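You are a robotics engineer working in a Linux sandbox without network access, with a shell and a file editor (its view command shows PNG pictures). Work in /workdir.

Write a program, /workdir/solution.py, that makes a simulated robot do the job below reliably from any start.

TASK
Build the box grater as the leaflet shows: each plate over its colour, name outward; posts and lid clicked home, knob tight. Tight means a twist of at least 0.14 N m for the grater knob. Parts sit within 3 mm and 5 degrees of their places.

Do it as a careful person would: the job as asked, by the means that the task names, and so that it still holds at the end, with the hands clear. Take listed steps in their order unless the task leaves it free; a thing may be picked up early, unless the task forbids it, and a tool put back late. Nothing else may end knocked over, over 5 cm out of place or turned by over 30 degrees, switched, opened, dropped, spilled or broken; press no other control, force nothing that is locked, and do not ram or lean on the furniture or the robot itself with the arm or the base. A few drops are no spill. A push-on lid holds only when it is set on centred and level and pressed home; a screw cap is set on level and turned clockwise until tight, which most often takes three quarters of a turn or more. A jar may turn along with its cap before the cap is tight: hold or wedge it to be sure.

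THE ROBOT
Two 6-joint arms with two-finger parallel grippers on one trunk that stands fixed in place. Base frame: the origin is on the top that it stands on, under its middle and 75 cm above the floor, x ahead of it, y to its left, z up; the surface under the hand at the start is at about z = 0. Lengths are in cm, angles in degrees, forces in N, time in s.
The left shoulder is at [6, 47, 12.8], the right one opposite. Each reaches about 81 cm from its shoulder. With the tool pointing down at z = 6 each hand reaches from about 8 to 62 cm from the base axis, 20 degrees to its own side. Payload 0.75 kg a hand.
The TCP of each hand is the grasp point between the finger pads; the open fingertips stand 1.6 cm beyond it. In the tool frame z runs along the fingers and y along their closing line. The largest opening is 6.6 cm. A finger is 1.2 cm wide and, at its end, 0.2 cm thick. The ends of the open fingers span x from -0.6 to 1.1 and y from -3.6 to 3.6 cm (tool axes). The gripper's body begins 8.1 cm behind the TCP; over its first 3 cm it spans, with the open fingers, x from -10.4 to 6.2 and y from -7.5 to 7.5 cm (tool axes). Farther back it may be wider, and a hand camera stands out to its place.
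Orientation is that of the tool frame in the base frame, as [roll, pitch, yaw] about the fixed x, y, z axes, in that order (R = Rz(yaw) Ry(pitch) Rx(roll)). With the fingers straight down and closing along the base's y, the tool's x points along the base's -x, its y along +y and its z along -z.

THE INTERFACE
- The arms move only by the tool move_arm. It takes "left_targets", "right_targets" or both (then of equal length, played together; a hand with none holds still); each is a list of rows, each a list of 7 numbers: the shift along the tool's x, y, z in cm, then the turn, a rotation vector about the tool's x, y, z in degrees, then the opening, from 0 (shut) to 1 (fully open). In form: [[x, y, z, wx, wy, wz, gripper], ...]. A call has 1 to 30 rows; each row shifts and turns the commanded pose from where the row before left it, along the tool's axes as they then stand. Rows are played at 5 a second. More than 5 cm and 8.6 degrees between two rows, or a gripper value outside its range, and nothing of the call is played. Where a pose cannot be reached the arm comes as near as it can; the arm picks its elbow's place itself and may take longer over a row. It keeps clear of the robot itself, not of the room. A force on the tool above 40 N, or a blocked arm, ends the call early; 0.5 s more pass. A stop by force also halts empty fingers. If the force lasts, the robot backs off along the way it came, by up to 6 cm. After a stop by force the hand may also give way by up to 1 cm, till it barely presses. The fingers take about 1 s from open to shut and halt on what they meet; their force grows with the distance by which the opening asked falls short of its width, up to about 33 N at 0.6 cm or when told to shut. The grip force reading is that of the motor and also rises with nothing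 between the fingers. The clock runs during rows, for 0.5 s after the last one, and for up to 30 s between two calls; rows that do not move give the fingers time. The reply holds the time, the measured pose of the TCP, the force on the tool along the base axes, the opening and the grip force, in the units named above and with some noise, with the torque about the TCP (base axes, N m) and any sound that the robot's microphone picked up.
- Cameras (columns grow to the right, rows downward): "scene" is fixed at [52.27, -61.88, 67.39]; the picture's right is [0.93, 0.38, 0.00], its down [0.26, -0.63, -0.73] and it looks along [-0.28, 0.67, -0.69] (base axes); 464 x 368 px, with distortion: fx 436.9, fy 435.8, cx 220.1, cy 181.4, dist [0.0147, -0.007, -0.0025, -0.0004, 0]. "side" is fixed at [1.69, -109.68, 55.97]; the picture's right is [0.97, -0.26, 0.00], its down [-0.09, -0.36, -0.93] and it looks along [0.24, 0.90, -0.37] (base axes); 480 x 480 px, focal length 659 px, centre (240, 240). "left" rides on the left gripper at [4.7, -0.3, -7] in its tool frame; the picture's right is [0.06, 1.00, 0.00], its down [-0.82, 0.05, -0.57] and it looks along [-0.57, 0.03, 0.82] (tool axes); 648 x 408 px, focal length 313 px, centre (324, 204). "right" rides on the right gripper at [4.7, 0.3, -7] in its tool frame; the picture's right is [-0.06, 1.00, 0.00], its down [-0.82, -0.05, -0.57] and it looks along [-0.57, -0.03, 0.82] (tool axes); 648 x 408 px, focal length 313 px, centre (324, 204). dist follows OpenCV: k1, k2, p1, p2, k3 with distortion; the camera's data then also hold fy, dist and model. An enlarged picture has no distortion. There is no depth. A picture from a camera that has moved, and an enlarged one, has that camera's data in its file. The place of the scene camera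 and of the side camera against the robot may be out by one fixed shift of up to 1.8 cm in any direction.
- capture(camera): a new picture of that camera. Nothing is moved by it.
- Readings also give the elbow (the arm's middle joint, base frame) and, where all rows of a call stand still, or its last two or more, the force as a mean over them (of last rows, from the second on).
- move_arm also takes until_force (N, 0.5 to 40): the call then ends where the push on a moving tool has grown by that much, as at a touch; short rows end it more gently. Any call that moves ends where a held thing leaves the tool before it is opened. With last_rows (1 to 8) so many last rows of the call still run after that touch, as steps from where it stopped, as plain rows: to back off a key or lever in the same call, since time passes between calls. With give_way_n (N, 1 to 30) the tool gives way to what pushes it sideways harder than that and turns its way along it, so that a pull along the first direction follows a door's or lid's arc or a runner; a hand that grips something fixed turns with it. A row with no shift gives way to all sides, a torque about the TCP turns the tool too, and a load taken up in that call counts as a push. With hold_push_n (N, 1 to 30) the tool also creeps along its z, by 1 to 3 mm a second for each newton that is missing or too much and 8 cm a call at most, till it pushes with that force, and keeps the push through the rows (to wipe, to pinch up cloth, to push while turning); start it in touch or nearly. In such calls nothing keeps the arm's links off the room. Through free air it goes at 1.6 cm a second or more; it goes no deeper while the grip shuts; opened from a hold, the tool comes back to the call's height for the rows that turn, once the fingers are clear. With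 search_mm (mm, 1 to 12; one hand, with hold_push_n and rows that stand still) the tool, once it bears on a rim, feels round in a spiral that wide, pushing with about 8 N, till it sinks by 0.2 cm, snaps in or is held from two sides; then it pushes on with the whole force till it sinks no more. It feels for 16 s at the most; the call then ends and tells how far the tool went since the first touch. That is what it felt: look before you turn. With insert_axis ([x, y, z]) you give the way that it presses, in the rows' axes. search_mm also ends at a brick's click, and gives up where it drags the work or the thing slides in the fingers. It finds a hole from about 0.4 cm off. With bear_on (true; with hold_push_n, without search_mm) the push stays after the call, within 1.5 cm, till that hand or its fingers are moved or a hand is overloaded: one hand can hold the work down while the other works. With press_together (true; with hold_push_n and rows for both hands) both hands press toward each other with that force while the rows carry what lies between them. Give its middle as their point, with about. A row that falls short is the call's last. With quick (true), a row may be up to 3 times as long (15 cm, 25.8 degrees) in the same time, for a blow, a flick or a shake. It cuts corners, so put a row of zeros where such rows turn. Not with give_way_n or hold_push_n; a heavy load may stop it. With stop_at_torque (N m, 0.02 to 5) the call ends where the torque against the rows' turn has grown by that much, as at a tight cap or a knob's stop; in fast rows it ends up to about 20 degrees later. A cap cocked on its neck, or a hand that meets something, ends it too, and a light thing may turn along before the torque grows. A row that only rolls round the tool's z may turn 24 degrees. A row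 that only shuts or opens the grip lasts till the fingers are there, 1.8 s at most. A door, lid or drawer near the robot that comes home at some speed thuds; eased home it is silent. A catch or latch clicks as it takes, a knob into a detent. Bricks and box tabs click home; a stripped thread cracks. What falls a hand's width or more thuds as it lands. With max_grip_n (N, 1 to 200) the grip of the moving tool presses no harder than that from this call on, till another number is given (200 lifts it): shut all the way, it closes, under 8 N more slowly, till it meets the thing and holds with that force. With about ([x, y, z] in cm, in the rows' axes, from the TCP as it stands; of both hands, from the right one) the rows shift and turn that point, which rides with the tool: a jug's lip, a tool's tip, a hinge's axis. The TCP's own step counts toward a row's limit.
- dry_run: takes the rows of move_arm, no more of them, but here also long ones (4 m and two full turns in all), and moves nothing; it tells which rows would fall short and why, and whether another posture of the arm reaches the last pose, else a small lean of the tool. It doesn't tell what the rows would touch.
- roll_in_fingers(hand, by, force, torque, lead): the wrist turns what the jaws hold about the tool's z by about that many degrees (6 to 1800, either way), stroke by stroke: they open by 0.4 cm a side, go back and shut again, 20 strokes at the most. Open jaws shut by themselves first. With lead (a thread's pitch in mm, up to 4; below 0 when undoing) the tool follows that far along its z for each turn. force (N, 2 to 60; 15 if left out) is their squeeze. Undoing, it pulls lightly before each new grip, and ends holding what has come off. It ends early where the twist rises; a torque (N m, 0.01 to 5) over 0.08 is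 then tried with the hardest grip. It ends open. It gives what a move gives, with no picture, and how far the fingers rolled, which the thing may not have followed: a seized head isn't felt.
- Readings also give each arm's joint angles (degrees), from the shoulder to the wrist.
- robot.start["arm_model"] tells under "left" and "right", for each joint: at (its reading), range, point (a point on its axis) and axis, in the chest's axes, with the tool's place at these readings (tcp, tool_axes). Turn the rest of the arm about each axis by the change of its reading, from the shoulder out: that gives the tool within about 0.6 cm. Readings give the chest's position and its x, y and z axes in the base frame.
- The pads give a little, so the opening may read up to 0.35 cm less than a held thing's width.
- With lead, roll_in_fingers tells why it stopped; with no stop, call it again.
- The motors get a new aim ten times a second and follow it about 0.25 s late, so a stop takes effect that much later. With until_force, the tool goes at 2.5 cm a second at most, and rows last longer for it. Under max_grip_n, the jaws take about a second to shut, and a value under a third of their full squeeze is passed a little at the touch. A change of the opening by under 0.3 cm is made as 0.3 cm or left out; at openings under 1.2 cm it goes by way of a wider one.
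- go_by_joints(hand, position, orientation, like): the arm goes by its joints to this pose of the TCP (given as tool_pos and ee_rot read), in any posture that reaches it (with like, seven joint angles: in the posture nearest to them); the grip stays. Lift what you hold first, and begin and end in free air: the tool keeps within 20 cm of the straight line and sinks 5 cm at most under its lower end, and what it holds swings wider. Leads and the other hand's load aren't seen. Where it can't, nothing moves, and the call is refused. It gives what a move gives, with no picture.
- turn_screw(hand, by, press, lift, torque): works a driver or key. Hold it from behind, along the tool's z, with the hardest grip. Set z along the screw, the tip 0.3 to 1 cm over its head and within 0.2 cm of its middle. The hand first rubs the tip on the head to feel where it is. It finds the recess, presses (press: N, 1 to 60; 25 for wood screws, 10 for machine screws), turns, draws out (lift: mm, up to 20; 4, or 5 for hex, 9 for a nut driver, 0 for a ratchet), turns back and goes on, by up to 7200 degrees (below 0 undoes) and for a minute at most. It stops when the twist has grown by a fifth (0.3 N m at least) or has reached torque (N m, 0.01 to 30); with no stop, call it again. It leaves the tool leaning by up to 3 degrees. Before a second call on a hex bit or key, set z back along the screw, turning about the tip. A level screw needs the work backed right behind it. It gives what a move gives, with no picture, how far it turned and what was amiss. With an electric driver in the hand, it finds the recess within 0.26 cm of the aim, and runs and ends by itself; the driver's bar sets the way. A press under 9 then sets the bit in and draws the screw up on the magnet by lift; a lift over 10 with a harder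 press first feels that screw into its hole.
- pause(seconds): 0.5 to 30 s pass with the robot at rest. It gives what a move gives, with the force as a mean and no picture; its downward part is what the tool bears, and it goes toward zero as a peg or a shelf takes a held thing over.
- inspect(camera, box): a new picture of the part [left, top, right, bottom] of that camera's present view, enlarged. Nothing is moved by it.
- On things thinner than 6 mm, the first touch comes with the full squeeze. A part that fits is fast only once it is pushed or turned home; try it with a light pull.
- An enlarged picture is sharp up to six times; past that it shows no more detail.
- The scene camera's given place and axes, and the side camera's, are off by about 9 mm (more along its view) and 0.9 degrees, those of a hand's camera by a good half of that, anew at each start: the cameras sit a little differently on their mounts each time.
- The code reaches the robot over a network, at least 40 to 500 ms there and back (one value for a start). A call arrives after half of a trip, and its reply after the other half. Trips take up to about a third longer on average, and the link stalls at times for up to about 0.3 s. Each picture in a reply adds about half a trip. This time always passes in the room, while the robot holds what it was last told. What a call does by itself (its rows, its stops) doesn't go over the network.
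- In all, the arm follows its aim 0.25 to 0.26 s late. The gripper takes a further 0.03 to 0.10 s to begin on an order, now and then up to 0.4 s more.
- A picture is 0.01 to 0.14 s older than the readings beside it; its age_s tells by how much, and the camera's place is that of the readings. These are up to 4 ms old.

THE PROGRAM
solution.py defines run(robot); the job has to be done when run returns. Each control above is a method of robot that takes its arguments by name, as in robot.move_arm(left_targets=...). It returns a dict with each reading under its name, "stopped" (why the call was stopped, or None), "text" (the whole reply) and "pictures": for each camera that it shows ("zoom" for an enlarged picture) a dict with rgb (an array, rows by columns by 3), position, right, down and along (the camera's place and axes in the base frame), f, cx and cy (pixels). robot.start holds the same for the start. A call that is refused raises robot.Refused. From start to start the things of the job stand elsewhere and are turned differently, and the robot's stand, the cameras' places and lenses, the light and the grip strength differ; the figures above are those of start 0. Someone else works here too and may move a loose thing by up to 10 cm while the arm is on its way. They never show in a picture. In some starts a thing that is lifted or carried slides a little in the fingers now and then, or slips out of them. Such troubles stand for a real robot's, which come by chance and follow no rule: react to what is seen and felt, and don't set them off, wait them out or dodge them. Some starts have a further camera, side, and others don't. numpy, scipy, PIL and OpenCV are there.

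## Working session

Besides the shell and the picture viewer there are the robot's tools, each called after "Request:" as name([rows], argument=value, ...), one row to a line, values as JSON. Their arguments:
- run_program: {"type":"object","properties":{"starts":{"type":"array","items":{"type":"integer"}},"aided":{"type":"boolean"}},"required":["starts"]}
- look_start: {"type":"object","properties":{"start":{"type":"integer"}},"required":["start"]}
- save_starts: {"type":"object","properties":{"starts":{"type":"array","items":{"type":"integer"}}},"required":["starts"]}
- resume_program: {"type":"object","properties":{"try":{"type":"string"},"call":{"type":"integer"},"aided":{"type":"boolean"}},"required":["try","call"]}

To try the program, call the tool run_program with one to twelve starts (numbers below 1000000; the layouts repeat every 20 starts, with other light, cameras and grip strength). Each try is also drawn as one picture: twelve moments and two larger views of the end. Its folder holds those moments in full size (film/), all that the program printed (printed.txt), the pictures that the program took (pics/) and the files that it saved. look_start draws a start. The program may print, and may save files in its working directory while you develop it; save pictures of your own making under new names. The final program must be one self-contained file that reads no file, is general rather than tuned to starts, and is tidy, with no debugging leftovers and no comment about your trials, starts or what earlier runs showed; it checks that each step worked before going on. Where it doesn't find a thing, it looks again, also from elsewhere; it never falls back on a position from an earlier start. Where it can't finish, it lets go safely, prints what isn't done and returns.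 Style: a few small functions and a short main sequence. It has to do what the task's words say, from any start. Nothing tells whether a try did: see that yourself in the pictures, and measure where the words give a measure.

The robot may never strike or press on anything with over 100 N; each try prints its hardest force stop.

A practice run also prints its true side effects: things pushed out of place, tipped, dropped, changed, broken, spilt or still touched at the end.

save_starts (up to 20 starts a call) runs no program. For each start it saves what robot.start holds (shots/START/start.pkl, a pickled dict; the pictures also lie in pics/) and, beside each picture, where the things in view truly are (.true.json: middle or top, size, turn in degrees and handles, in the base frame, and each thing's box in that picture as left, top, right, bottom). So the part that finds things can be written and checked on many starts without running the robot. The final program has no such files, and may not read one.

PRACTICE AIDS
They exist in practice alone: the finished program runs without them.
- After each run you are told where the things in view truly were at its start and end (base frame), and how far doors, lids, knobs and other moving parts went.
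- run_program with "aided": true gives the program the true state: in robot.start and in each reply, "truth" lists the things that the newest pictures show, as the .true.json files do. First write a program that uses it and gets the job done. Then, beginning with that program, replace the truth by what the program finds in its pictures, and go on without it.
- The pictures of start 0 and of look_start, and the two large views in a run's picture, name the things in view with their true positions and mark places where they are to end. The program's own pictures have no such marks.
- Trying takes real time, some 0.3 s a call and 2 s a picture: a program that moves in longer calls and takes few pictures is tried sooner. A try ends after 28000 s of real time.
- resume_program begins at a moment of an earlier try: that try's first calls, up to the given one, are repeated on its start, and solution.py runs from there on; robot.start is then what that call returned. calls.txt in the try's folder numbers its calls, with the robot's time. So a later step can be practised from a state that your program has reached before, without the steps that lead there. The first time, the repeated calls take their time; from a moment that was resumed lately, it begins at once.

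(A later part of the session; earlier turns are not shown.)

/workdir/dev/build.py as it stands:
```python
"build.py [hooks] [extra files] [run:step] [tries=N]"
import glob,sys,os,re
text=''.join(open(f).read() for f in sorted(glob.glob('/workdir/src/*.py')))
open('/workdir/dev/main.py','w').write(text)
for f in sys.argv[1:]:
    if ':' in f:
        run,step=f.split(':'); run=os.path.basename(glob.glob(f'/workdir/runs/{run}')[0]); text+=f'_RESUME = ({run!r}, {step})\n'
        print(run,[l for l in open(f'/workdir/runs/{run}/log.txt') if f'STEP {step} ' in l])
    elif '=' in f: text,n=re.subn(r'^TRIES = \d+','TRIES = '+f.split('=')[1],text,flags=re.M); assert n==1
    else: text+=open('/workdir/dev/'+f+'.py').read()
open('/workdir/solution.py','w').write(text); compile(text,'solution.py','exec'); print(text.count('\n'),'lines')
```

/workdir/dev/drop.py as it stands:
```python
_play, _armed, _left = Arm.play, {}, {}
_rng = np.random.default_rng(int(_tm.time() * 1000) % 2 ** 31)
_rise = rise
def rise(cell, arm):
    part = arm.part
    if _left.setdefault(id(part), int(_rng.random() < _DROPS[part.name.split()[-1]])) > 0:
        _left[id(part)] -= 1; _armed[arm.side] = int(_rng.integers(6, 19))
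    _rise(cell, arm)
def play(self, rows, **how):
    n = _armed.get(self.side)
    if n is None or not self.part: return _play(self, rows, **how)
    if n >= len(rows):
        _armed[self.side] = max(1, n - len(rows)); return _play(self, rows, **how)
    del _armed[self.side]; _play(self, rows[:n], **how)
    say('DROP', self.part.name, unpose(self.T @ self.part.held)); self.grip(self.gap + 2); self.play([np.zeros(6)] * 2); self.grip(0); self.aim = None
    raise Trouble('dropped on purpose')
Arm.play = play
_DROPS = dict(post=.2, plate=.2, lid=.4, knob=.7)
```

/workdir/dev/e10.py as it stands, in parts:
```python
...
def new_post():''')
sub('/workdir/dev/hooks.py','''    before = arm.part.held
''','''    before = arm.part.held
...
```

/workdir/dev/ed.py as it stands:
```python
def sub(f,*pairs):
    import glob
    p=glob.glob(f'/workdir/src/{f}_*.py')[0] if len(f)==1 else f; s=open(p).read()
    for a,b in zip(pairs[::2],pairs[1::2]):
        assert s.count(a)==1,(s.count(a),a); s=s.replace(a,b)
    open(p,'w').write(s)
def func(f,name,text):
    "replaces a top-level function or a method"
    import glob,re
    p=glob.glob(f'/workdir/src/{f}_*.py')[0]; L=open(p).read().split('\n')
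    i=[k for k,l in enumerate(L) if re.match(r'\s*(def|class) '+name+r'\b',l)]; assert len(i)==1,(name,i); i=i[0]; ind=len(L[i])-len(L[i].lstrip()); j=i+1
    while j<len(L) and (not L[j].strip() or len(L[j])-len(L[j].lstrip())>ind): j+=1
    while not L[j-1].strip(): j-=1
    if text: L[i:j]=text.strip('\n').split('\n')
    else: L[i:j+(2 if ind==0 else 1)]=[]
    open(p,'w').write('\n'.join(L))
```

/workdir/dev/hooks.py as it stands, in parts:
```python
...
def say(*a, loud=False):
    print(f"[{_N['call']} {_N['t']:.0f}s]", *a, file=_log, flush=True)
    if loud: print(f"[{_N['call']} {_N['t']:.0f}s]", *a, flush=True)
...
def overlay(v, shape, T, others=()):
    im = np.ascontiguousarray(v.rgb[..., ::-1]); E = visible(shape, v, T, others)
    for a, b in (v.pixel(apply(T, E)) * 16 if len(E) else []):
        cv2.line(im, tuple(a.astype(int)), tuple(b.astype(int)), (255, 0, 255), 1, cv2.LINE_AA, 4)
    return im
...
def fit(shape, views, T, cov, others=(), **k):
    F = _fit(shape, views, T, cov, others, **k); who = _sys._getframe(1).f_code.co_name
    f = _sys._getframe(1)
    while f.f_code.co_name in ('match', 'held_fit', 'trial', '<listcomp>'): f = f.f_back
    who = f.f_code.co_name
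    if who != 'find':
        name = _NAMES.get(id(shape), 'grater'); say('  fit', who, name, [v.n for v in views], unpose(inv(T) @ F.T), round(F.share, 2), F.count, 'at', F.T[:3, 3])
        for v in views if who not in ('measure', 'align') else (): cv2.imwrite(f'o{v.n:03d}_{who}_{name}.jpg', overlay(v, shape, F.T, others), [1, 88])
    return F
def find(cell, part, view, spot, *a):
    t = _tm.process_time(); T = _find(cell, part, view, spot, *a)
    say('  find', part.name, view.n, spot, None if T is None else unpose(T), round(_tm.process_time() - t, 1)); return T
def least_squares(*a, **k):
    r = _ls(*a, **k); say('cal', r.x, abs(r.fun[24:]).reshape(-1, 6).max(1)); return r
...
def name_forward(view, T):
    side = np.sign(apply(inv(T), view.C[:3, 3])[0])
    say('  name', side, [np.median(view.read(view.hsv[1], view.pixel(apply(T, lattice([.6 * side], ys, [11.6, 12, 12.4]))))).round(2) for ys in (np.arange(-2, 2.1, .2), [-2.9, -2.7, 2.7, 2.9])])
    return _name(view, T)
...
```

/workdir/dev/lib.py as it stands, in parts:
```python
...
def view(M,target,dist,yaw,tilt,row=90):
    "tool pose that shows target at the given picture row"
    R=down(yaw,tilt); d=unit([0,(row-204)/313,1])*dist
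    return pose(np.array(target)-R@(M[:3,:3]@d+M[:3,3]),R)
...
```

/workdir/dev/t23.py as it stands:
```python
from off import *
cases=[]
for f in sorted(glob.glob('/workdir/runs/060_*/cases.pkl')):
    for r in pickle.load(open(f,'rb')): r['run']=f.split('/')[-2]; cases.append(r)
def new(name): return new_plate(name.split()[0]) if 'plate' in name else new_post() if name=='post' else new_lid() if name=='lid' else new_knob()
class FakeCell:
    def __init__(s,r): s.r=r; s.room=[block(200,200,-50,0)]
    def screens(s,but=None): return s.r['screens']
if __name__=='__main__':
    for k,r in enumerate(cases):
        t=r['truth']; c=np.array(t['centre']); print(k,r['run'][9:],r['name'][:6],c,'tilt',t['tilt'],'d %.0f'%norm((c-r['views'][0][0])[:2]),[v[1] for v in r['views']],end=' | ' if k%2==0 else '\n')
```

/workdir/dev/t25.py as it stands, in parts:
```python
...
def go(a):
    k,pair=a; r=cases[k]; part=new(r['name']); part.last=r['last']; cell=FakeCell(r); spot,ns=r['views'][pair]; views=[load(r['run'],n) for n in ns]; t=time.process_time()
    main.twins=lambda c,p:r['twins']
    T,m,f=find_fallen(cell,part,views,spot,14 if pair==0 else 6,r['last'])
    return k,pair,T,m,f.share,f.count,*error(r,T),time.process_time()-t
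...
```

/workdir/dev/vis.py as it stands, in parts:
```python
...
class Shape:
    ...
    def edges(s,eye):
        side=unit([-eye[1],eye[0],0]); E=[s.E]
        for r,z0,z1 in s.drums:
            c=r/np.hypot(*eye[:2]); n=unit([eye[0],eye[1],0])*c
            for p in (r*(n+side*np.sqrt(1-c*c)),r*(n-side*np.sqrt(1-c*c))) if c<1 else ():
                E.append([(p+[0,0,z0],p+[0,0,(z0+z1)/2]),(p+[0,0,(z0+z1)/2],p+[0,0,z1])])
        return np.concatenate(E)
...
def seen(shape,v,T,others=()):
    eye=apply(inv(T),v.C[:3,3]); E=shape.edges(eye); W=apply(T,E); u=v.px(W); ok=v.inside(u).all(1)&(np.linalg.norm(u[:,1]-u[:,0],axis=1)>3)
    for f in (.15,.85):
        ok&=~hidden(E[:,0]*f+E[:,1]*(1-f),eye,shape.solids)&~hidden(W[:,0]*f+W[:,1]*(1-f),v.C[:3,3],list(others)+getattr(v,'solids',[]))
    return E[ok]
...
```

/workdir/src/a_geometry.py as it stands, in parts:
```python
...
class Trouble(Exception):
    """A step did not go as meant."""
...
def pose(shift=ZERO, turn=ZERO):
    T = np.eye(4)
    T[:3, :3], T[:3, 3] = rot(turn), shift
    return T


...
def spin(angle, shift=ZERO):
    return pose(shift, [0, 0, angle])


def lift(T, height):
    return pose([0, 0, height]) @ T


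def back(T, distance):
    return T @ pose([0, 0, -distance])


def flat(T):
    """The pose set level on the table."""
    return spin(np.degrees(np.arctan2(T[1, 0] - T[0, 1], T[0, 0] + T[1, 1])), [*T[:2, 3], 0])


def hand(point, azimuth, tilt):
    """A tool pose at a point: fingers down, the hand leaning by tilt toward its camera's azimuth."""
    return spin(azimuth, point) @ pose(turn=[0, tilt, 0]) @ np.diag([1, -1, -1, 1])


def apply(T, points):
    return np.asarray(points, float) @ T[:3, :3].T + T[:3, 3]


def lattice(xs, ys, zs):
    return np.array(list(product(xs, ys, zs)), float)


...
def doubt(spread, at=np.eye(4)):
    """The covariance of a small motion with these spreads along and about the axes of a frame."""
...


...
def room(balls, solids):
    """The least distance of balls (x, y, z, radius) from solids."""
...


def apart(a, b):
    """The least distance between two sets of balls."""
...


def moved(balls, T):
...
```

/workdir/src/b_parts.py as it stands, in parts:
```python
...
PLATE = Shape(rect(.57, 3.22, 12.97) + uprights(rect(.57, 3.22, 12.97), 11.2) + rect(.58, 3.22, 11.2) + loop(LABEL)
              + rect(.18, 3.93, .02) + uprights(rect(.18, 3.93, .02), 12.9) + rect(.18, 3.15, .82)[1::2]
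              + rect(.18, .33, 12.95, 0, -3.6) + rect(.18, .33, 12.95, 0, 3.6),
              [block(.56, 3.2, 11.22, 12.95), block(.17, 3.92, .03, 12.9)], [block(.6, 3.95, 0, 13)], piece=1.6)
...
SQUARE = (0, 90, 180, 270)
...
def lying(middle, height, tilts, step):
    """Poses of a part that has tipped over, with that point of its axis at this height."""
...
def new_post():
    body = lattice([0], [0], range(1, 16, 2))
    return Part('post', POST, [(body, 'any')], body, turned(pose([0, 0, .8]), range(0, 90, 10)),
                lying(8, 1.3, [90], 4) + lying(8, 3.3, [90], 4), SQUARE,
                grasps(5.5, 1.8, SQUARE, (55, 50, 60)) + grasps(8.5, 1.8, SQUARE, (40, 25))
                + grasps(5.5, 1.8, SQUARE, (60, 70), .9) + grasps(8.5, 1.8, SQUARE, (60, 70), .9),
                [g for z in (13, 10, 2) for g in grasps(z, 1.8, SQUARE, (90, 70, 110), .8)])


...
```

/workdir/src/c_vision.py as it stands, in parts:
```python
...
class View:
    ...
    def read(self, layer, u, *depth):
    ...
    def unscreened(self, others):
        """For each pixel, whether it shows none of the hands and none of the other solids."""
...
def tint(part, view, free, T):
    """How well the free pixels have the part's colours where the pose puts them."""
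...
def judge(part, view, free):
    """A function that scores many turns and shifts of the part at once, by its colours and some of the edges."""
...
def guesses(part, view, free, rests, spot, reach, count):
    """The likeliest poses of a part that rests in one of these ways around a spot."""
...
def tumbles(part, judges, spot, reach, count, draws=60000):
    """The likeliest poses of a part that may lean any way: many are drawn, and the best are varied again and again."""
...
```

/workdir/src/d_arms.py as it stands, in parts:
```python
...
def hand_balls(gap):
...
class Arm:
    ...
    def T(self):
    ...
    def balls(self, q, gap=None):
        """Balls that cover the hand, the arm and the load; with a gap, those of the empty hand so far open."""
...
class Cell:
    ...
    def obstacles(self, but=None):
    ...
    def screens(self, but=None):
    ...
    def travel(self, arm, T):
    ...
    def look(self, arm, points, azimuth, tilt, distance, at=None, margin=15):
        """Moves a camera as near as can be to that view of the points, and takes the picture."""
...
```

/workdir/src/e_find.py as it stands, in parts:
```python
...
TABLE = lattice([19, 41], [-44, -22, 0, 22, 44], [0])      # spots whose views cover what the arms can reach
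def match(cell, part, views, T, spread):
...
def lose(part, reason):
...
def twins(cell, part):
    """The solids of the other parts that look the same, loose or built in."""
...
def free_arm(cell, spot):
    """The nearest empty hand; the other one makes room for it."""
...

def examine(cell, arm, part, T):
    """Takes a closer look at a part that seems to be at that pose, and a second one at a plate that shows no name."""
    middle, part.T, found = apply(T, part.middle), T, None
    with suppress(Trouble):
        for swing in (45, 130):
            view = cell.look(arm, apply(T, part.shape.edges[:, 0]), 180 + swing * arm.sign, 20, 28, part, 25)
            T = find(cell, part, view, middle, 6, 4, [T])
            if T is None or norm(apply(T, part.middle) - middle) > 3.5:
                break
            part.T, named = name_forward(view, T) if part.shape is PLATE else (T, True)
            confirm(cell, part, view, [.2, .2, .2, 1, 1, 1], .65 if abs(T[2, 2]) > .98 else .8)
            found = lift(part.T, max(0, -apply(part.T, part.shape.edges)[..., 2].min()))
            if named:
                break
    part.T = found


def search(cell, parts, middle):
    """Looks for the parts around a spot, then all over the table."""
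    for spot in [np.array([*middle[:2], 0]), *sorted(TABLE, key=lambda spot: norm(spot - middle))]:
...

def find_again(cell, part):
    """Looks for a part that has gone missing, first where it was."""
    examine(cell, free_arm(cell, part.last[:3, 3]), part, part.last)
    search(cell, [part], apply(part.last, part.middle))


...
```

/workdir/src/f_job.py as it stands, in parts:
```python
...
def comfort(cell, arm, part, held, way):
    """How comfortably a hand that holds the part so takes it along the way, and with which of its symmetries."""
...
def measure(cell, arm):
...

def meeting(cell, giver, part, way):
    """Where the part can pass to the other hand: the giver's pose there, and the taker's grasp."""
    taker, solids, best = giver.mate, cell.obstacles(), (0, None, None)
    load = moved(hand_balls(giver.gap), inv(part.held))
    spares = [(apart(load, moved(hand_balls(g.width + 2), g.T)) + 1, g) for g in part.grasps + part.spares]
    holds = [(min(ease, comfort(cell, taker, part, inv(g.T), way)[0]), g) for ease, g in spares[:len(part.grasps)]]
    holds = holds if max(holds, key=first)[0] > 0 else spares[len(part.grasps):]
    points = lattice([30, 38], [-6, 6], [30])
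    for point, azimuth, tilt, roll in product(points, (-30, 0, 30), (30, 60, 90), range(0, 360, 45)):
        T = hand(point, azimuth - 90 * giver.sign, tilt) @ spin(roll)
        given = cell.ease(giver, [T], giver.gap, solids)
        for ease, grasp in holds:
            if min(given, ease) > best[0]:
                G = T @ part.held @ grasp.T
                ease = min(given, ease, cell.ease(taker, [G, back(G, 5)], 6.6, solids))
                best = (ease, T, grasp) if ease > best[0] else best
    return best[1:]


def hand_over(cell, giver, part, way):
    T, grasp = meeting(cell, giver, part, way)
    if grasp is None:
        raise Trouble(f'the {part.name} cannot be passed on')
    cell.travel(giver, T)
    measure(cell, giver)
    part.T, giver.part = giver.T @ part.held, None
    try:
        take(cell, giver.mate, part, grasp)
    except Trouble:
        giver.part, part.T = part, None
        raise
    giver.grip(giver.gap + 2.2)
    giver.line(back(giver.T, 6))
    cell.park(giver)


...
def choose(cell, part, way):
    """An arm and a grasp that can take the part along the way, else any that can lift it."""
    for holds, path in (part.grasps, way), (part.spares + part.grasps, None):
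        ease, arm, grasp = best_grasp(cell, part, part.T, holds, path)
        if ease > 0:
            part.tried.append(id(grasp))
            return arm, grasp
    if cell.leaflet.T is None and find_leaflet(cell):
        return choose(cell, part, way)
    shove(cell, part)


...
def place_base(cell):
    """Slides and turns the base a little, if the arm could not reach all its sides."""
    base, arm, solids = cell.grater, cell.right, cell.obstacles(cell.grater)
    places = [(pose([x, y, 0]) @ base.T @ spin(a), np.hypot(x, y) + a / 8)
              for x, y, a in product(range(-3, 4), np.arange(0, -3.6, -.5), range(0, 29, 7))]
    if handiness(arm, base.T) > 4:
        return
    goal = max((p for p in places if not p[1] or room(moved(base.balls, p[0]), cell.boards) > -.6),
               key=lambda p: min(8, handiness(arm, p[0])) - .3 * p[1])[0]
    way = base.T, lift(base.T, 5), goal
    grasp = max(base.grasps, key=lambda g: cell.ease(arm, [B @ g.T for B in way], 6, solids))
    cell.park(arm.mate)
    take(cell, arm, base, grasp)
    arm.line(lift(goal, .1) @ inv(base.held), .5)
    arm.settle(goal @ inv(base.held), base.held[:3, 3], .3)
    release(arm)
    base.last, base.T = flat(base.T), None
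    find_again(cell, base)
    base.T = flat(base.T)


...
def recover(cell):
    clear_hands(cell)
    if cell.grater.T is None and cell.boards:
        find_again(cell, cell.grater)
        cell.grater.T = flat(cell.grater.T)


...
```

View /workdir/dev/m1.png

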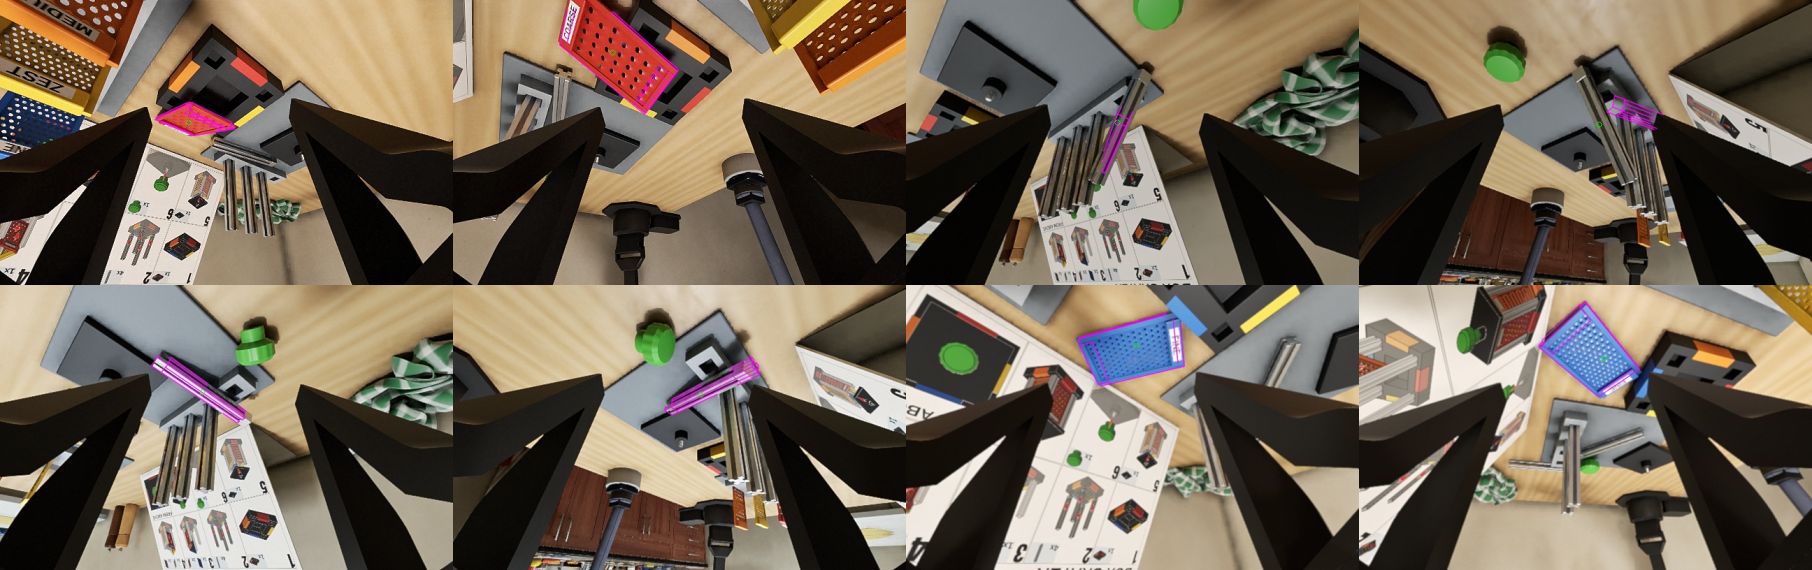

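```bash
cd /workdir/dev; cat > e61.py <<'E'
from ed import *
sub('b','lying(8, 1.3, [90], 4) + lying(8, 3.3, [90], 4), SQUARE,','lying(8, 1.3, [90], 4) + lying(8, 3.3, [78, 102], 6) + lying(8, 8.5, [17, 35], 10), SQUARE,')
func('e','find_fallen','''
def find_fallen(cell, part, views, T, reach):
    """The best fit to both pictures of a part that may lie any way around that pose, and its merit."""
    def merit(seen, least=.8):
        buried = np.mean([room(np.array([[*p, 0]]), solids) < -.4 for p in apply(seen.T, part.balls[:, :3])])
        return seen.count * (seen.share - least) + 2 * seen.T[2, 2] - 50 * (buried > .22)

    def promise(seen):
        return merit(seen, .7) * np.sqrt(np.mean([tint(part, *sight, seen.T) for sight in sights]))

    sights = [(view, view.unscreened(twins(cell, part))) for view in views]
    spot, solids = apply(T, part.middle), cell.room[:1] + cell.screens(part)
    poses = [P for sight in sights for P in guesses(part, *sight, part.rests + part.falls, spot, reach, 4)]
    poses += tumbles(part, [judge(part, *sight) for sight in sights], spot, reach, 6)
    best = max((match(cell, part, views, P, [.6, .6, 1, 5, 5, 8]) for P in [T, *poses]), key=promise)
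    poses = [best.T @ pose([0, 0, z]) @ flip for z in (-2, 0, 2) for flip in (pose(), pose(2 * part.middle, [180, 0, 0]))]
    best = max([best] + [match(cell, part, views, P, [.3, .3, 1, 3, 3, 10]) for P in poses], key=merit)
    return best, promise(best)
''')
E
python3 e61.py; cd ..; python3 dev/build.py; cd dev; sed -i "s/T,m,f=find_fallen(cell,part,views,spot,14 if pair==0 else 6,r\['last'\])/L=r['last'].copy(); L[:2,3]=spot[:2]; f,m=find_fallen(cell,part,views,L,14 if pair==0 else 6); T=f.T/; s/(34,1))/(34,1),(14,0),(14,1))/" t25.py; export OMP_NUM_THREADS=1 OPENBLAS_NUM_THREADS=1; time python3 t25.py | sed 's/np.float64//g'
```

```text
1451 lines
6 1 post merit 28.2 share 0.93 n 173 err 1.9 -1
7 0 red pl merit 4.9 share 0.82 n 60 err 3.8 -7
9 0 blue p merit 17.4 share 0.95 n 87 err 1.8 -3
12 0 post merit 8.5 share 0.83 n 108 err 9.6 50
18 0 post merit 19.5 share 0.89 n 148 err 4.9 -5
21 0 blue p merit 9.1 share 0.82 n 100 err 7.0 38
28 0 post merit 13.0 share 0.94 n 83 err 23.7 -11
38 0 post merit 22.6 share 0.92 n 148 err 2.7 -21
46 of 54 time 12.3 good merits [(10, (0.86)), (10, (1.0)), (13, (0.98)), (15, (0.98)), (15, (0.96)), (16, (0.96)), (17, (0.99)), (18, (0.95))]
real	5m47.601s
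user	10m54.761s
sys	0m13.232s
```

```bash
cd /workdir/dev; cat > e62.py <<'E'
from ed import *
func('e','find_fallen','')
func('e','examine','''
def examine(cell, arm, part, T):
    """Takes a closer look at a part that seems to be at that pose, and a second one where the first leaves doubt."""
    found = None
    with suppress(Trouble):
        for swing in (45, 130):
            middle, part.T = apply(T, part.middle), T
            view = cell.look(arm, apply(T, part.shape.edges[:, 0]), 180 + swing * arm.sign, 20, 28, part, 25)
            T = find(cell, part, view, middle, 6, 4, [T])
            if T is None:
                break
            if norm(apply(T, part.middle) - middle) < 3.5:
                part.T, named = name_forward(view, T) if part.shape is PLATE else (T, True)
                confirm(cell, part, view, [.2, .2, .2, 1, 1, 1])
                found = on_table(part, part.T)
                if named:
                    break
    part.T = found
''')
sub('e','def examine(','''def on_table(part, T):
    return lift(T, max(0, -apply(T, part.shape.edges)[..., 2].min()))


def examine(''')
func('e','find_again','''
def find_fallen(cell, part, views, T, reach):
    """The pose that best fits both pictures for a part that may lie any way around T, and how well it does."""
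    def merit(seen, least=.8):
        buried = np.mean([room(np.array([[*p, 0]]), solids) < -.4 for p in apply(seen.T, part.balls[:, :3])])
        return seen.count * (seen.share - least) + 2 * seen.T[2, 2] - 50 * (buried > .22)

    def promise(seen):
        return merit(seen, .7) * np.sqrt(np.mean([tint(part, *sight, seen.T) for sight in sights]))

    sights = [(view, view.unscreened(twins(cell, part))) for view in views]
    spot, solids = apply(T, part.middle), cell.room[:1] + cell.screens(part)
    poses = [P for sight in sights for P in guesses(part, *sight, part.rests + part.falls, spot, reach, 4)]
    poses += tumbles(part, [judge(part, *sight) for sight in sights], spot, reach, 6)
    best = max((match(cell, part, views, P, [.6, .6, 1, 5, 5, 8]) for P in [T, *poses]), key=promise)
    poses = [best.T @ pose([0, 0, z]) @ P for z in (-2, 0, 2) for P in (pose(), pose(2 * part.middle, [180, 0, 0]))]
    best = max([best] + [match(cell, part, views, P, [.3, .3, 1, 3, 3, 10]) for P in poses], key=merit)
    return best.T, promise(best)


def find_again(cell, part):
    """Looks for a missing part from afar and then from close by, first where it was and then all over the table."""
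    for T in [part.last, *map(pose, sorted(TABLE, key=lambda spot: norm(spot - part.last[:3, 3])))]:
        with suppress(Trouble):
            for distance, reach, swings, least in (38, 16, (45, 130), 4), (28, 8, (120, 30), 9):
                spot = apply(T, part.middle)
                arm, points = free_arm(cell, spot), spot + lattice([-5, 5], [-5, 5], [0])
                views = [cell.look(arm, points, 180 + swing * arm.sign, 20, distance, part, 300) for swing in swings]
                T, promise = find_fallen(cell, part, views, T, reach)
                if promise < least:
                    raise Trouble(f'the {part.name} is not there')
            if part.shape is PLATE:
                T = max((name_forward(view, T) for view in views), key=itemgetter(1))[0]
            part.T = on_table(part, T)
            return
    raise Trouble(f'the {part.name} is not to be found')


def find_base_again(cell):
    base = cell.grater
    examine(cell, free_arm(cell, base.last[:3, 3]), base, base.last)
    search(cell, [base], base.last[:3, 3])
    base.T = flat(base.T)
''')
sub('f','''    base.last, base.T = flat(base.T), None
    find_again(cell, base)
    base.T = flat(base.T)
''','''    base.last, base.T = flat(base.T), None
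    find_base_again(cell)
''','''        find_again(cell, cell.grater)
        cell.grater.T = flat(cell.grater.T)
''','''        find_base_again(cell)
''')
func('f','meeting','''
def meeting(cell, giver, part, way):
    """Where the part can pass to the other hand: the giver's pose there, and the taker's grasp."""
    def elbow_room(grasp):
        near, far = (apart(load, moved(hand_balls(grasp.width + 2.4), back(grasp.T, d))) for d in (0, 5))
        return min(near + 1, 2 * far - 1.8) * .5 ** part.tried.count(id(grasp))

    taker, solids, best = giver.mate, cell.obstacles(), (0, None, None)
    load = moved(hand_balls(giver.gap), inv(part.held))
    holds = [(min(elbow_room(g), comfort(cell, taker, part, inv(g.T), way)[0]), g) for g in part.grasps]
    holds = holds if max(holds, key=first)[0] > 0 else [(elbow_room(g), g) for g in part.spares]
    points = lattice([30, 38], [-6, 6], [30])
    for point, azimuth, tilt, roll in product(points, (-30, 0, 30), (30, 60, 90), range(0, 360, 45)):
        T = hand(point, azimuth - 90 * giver.sign, tilt) @ spin(roll)
        given = cell.ease(giver, [T], giver.gap, solids)
        for ease, grasp in holds:
            if min(given, ease) > best[0]:
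                G = T @ part.held @ grasp.T
                ease = min(given, ease, cell.ease(taker, [G, back(G, 5)], 6.6, solids))
                best = (ease, T, grasp) if ease > best[0] else best
    return best[1:]
''')
sub('f','''    cell.travel(giver, T)
    measure(cell, giver)
''','''    part.tried.append(id(grasp))
    cell.travel(giver, T)
    measure(cell, giver)
''')
E
python3 e62.py; cd ..; python3 dev/build.py; awk 'length>120' src/*.py; python3 - <<'E'
s=open('/workdir/dev/hooks.py').read()
s=s.replace("    if who != 'find':","    if who not in ('find', 'find_fallen'):").replace("('match', 'held_fit', 'trial', '<listcomp>')","('match', 'held_fit', 'trial', '<listcomp>', '<genexpr>')")
s=s.replace("def least_squares(","""_ff = find_fallen
def find_fallen(cell, part, views, T, reach):
    t = _tm.process_time(); P, m = _ff(cell, part, views, T, reach)
    say('  fallen', part.name, [v.n for v in views], apply(T, part.middle), '->', apply(P, part.middle), 'z', P[:3, 2], round(m, 1), round(_tm.process_time() - t, 1))
    for v in views: cv2.imwrite(f'o{v.n:03d}_fallen.jpg', overlay(v, part.shape, P, cell.screens(part)), [1, 88])
    return P, m
def least_squares(""",1)
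open('/workdir/dev/hooks.py','w').write(s)
open('/workdir/dev/forget.py','w').write('''_confirm, _forgot = confirm, {}
_rng2 = np.random.default_rng(int(_tm.time() * 1000) % 2 ** 31)
def confirm(cell, part, view, *a):
    who = _sys._getframe(1).f_code.co_name
    if who in ('take', 'insert', 'twist_knob') and part is not cell.grater and not any(x.part for x in cell.arms) and (part.T[2, 3] < 5 or who != 'take'):
        if (id(part), who) not in _forgot:
            _forgot[id(part), who] = 1
            if _rng2.random() < .3: say('FORGET', part.name, who, apply(part.T, part.middle), part.T[:3, 0]); lose(part, 'forgot')
    return _confirm(cell, part, view, *a)
''')
E
grep -h -c "hand_over\|passed" runs/056*/log.txt | head -0; python3 dev/build.py hooks forget; grep -n "_DROPS\|re-caught" dev/drop.py
```

```text
1478 lines
1608 lines
6:    if _left.setdefault(id(part), int(_rng.random() < _DROPS[part.name.split()[-1]])) > 0:
18:_DROPS = dict(post=.2, plate=.2, lid=.4, knob=.7)
```

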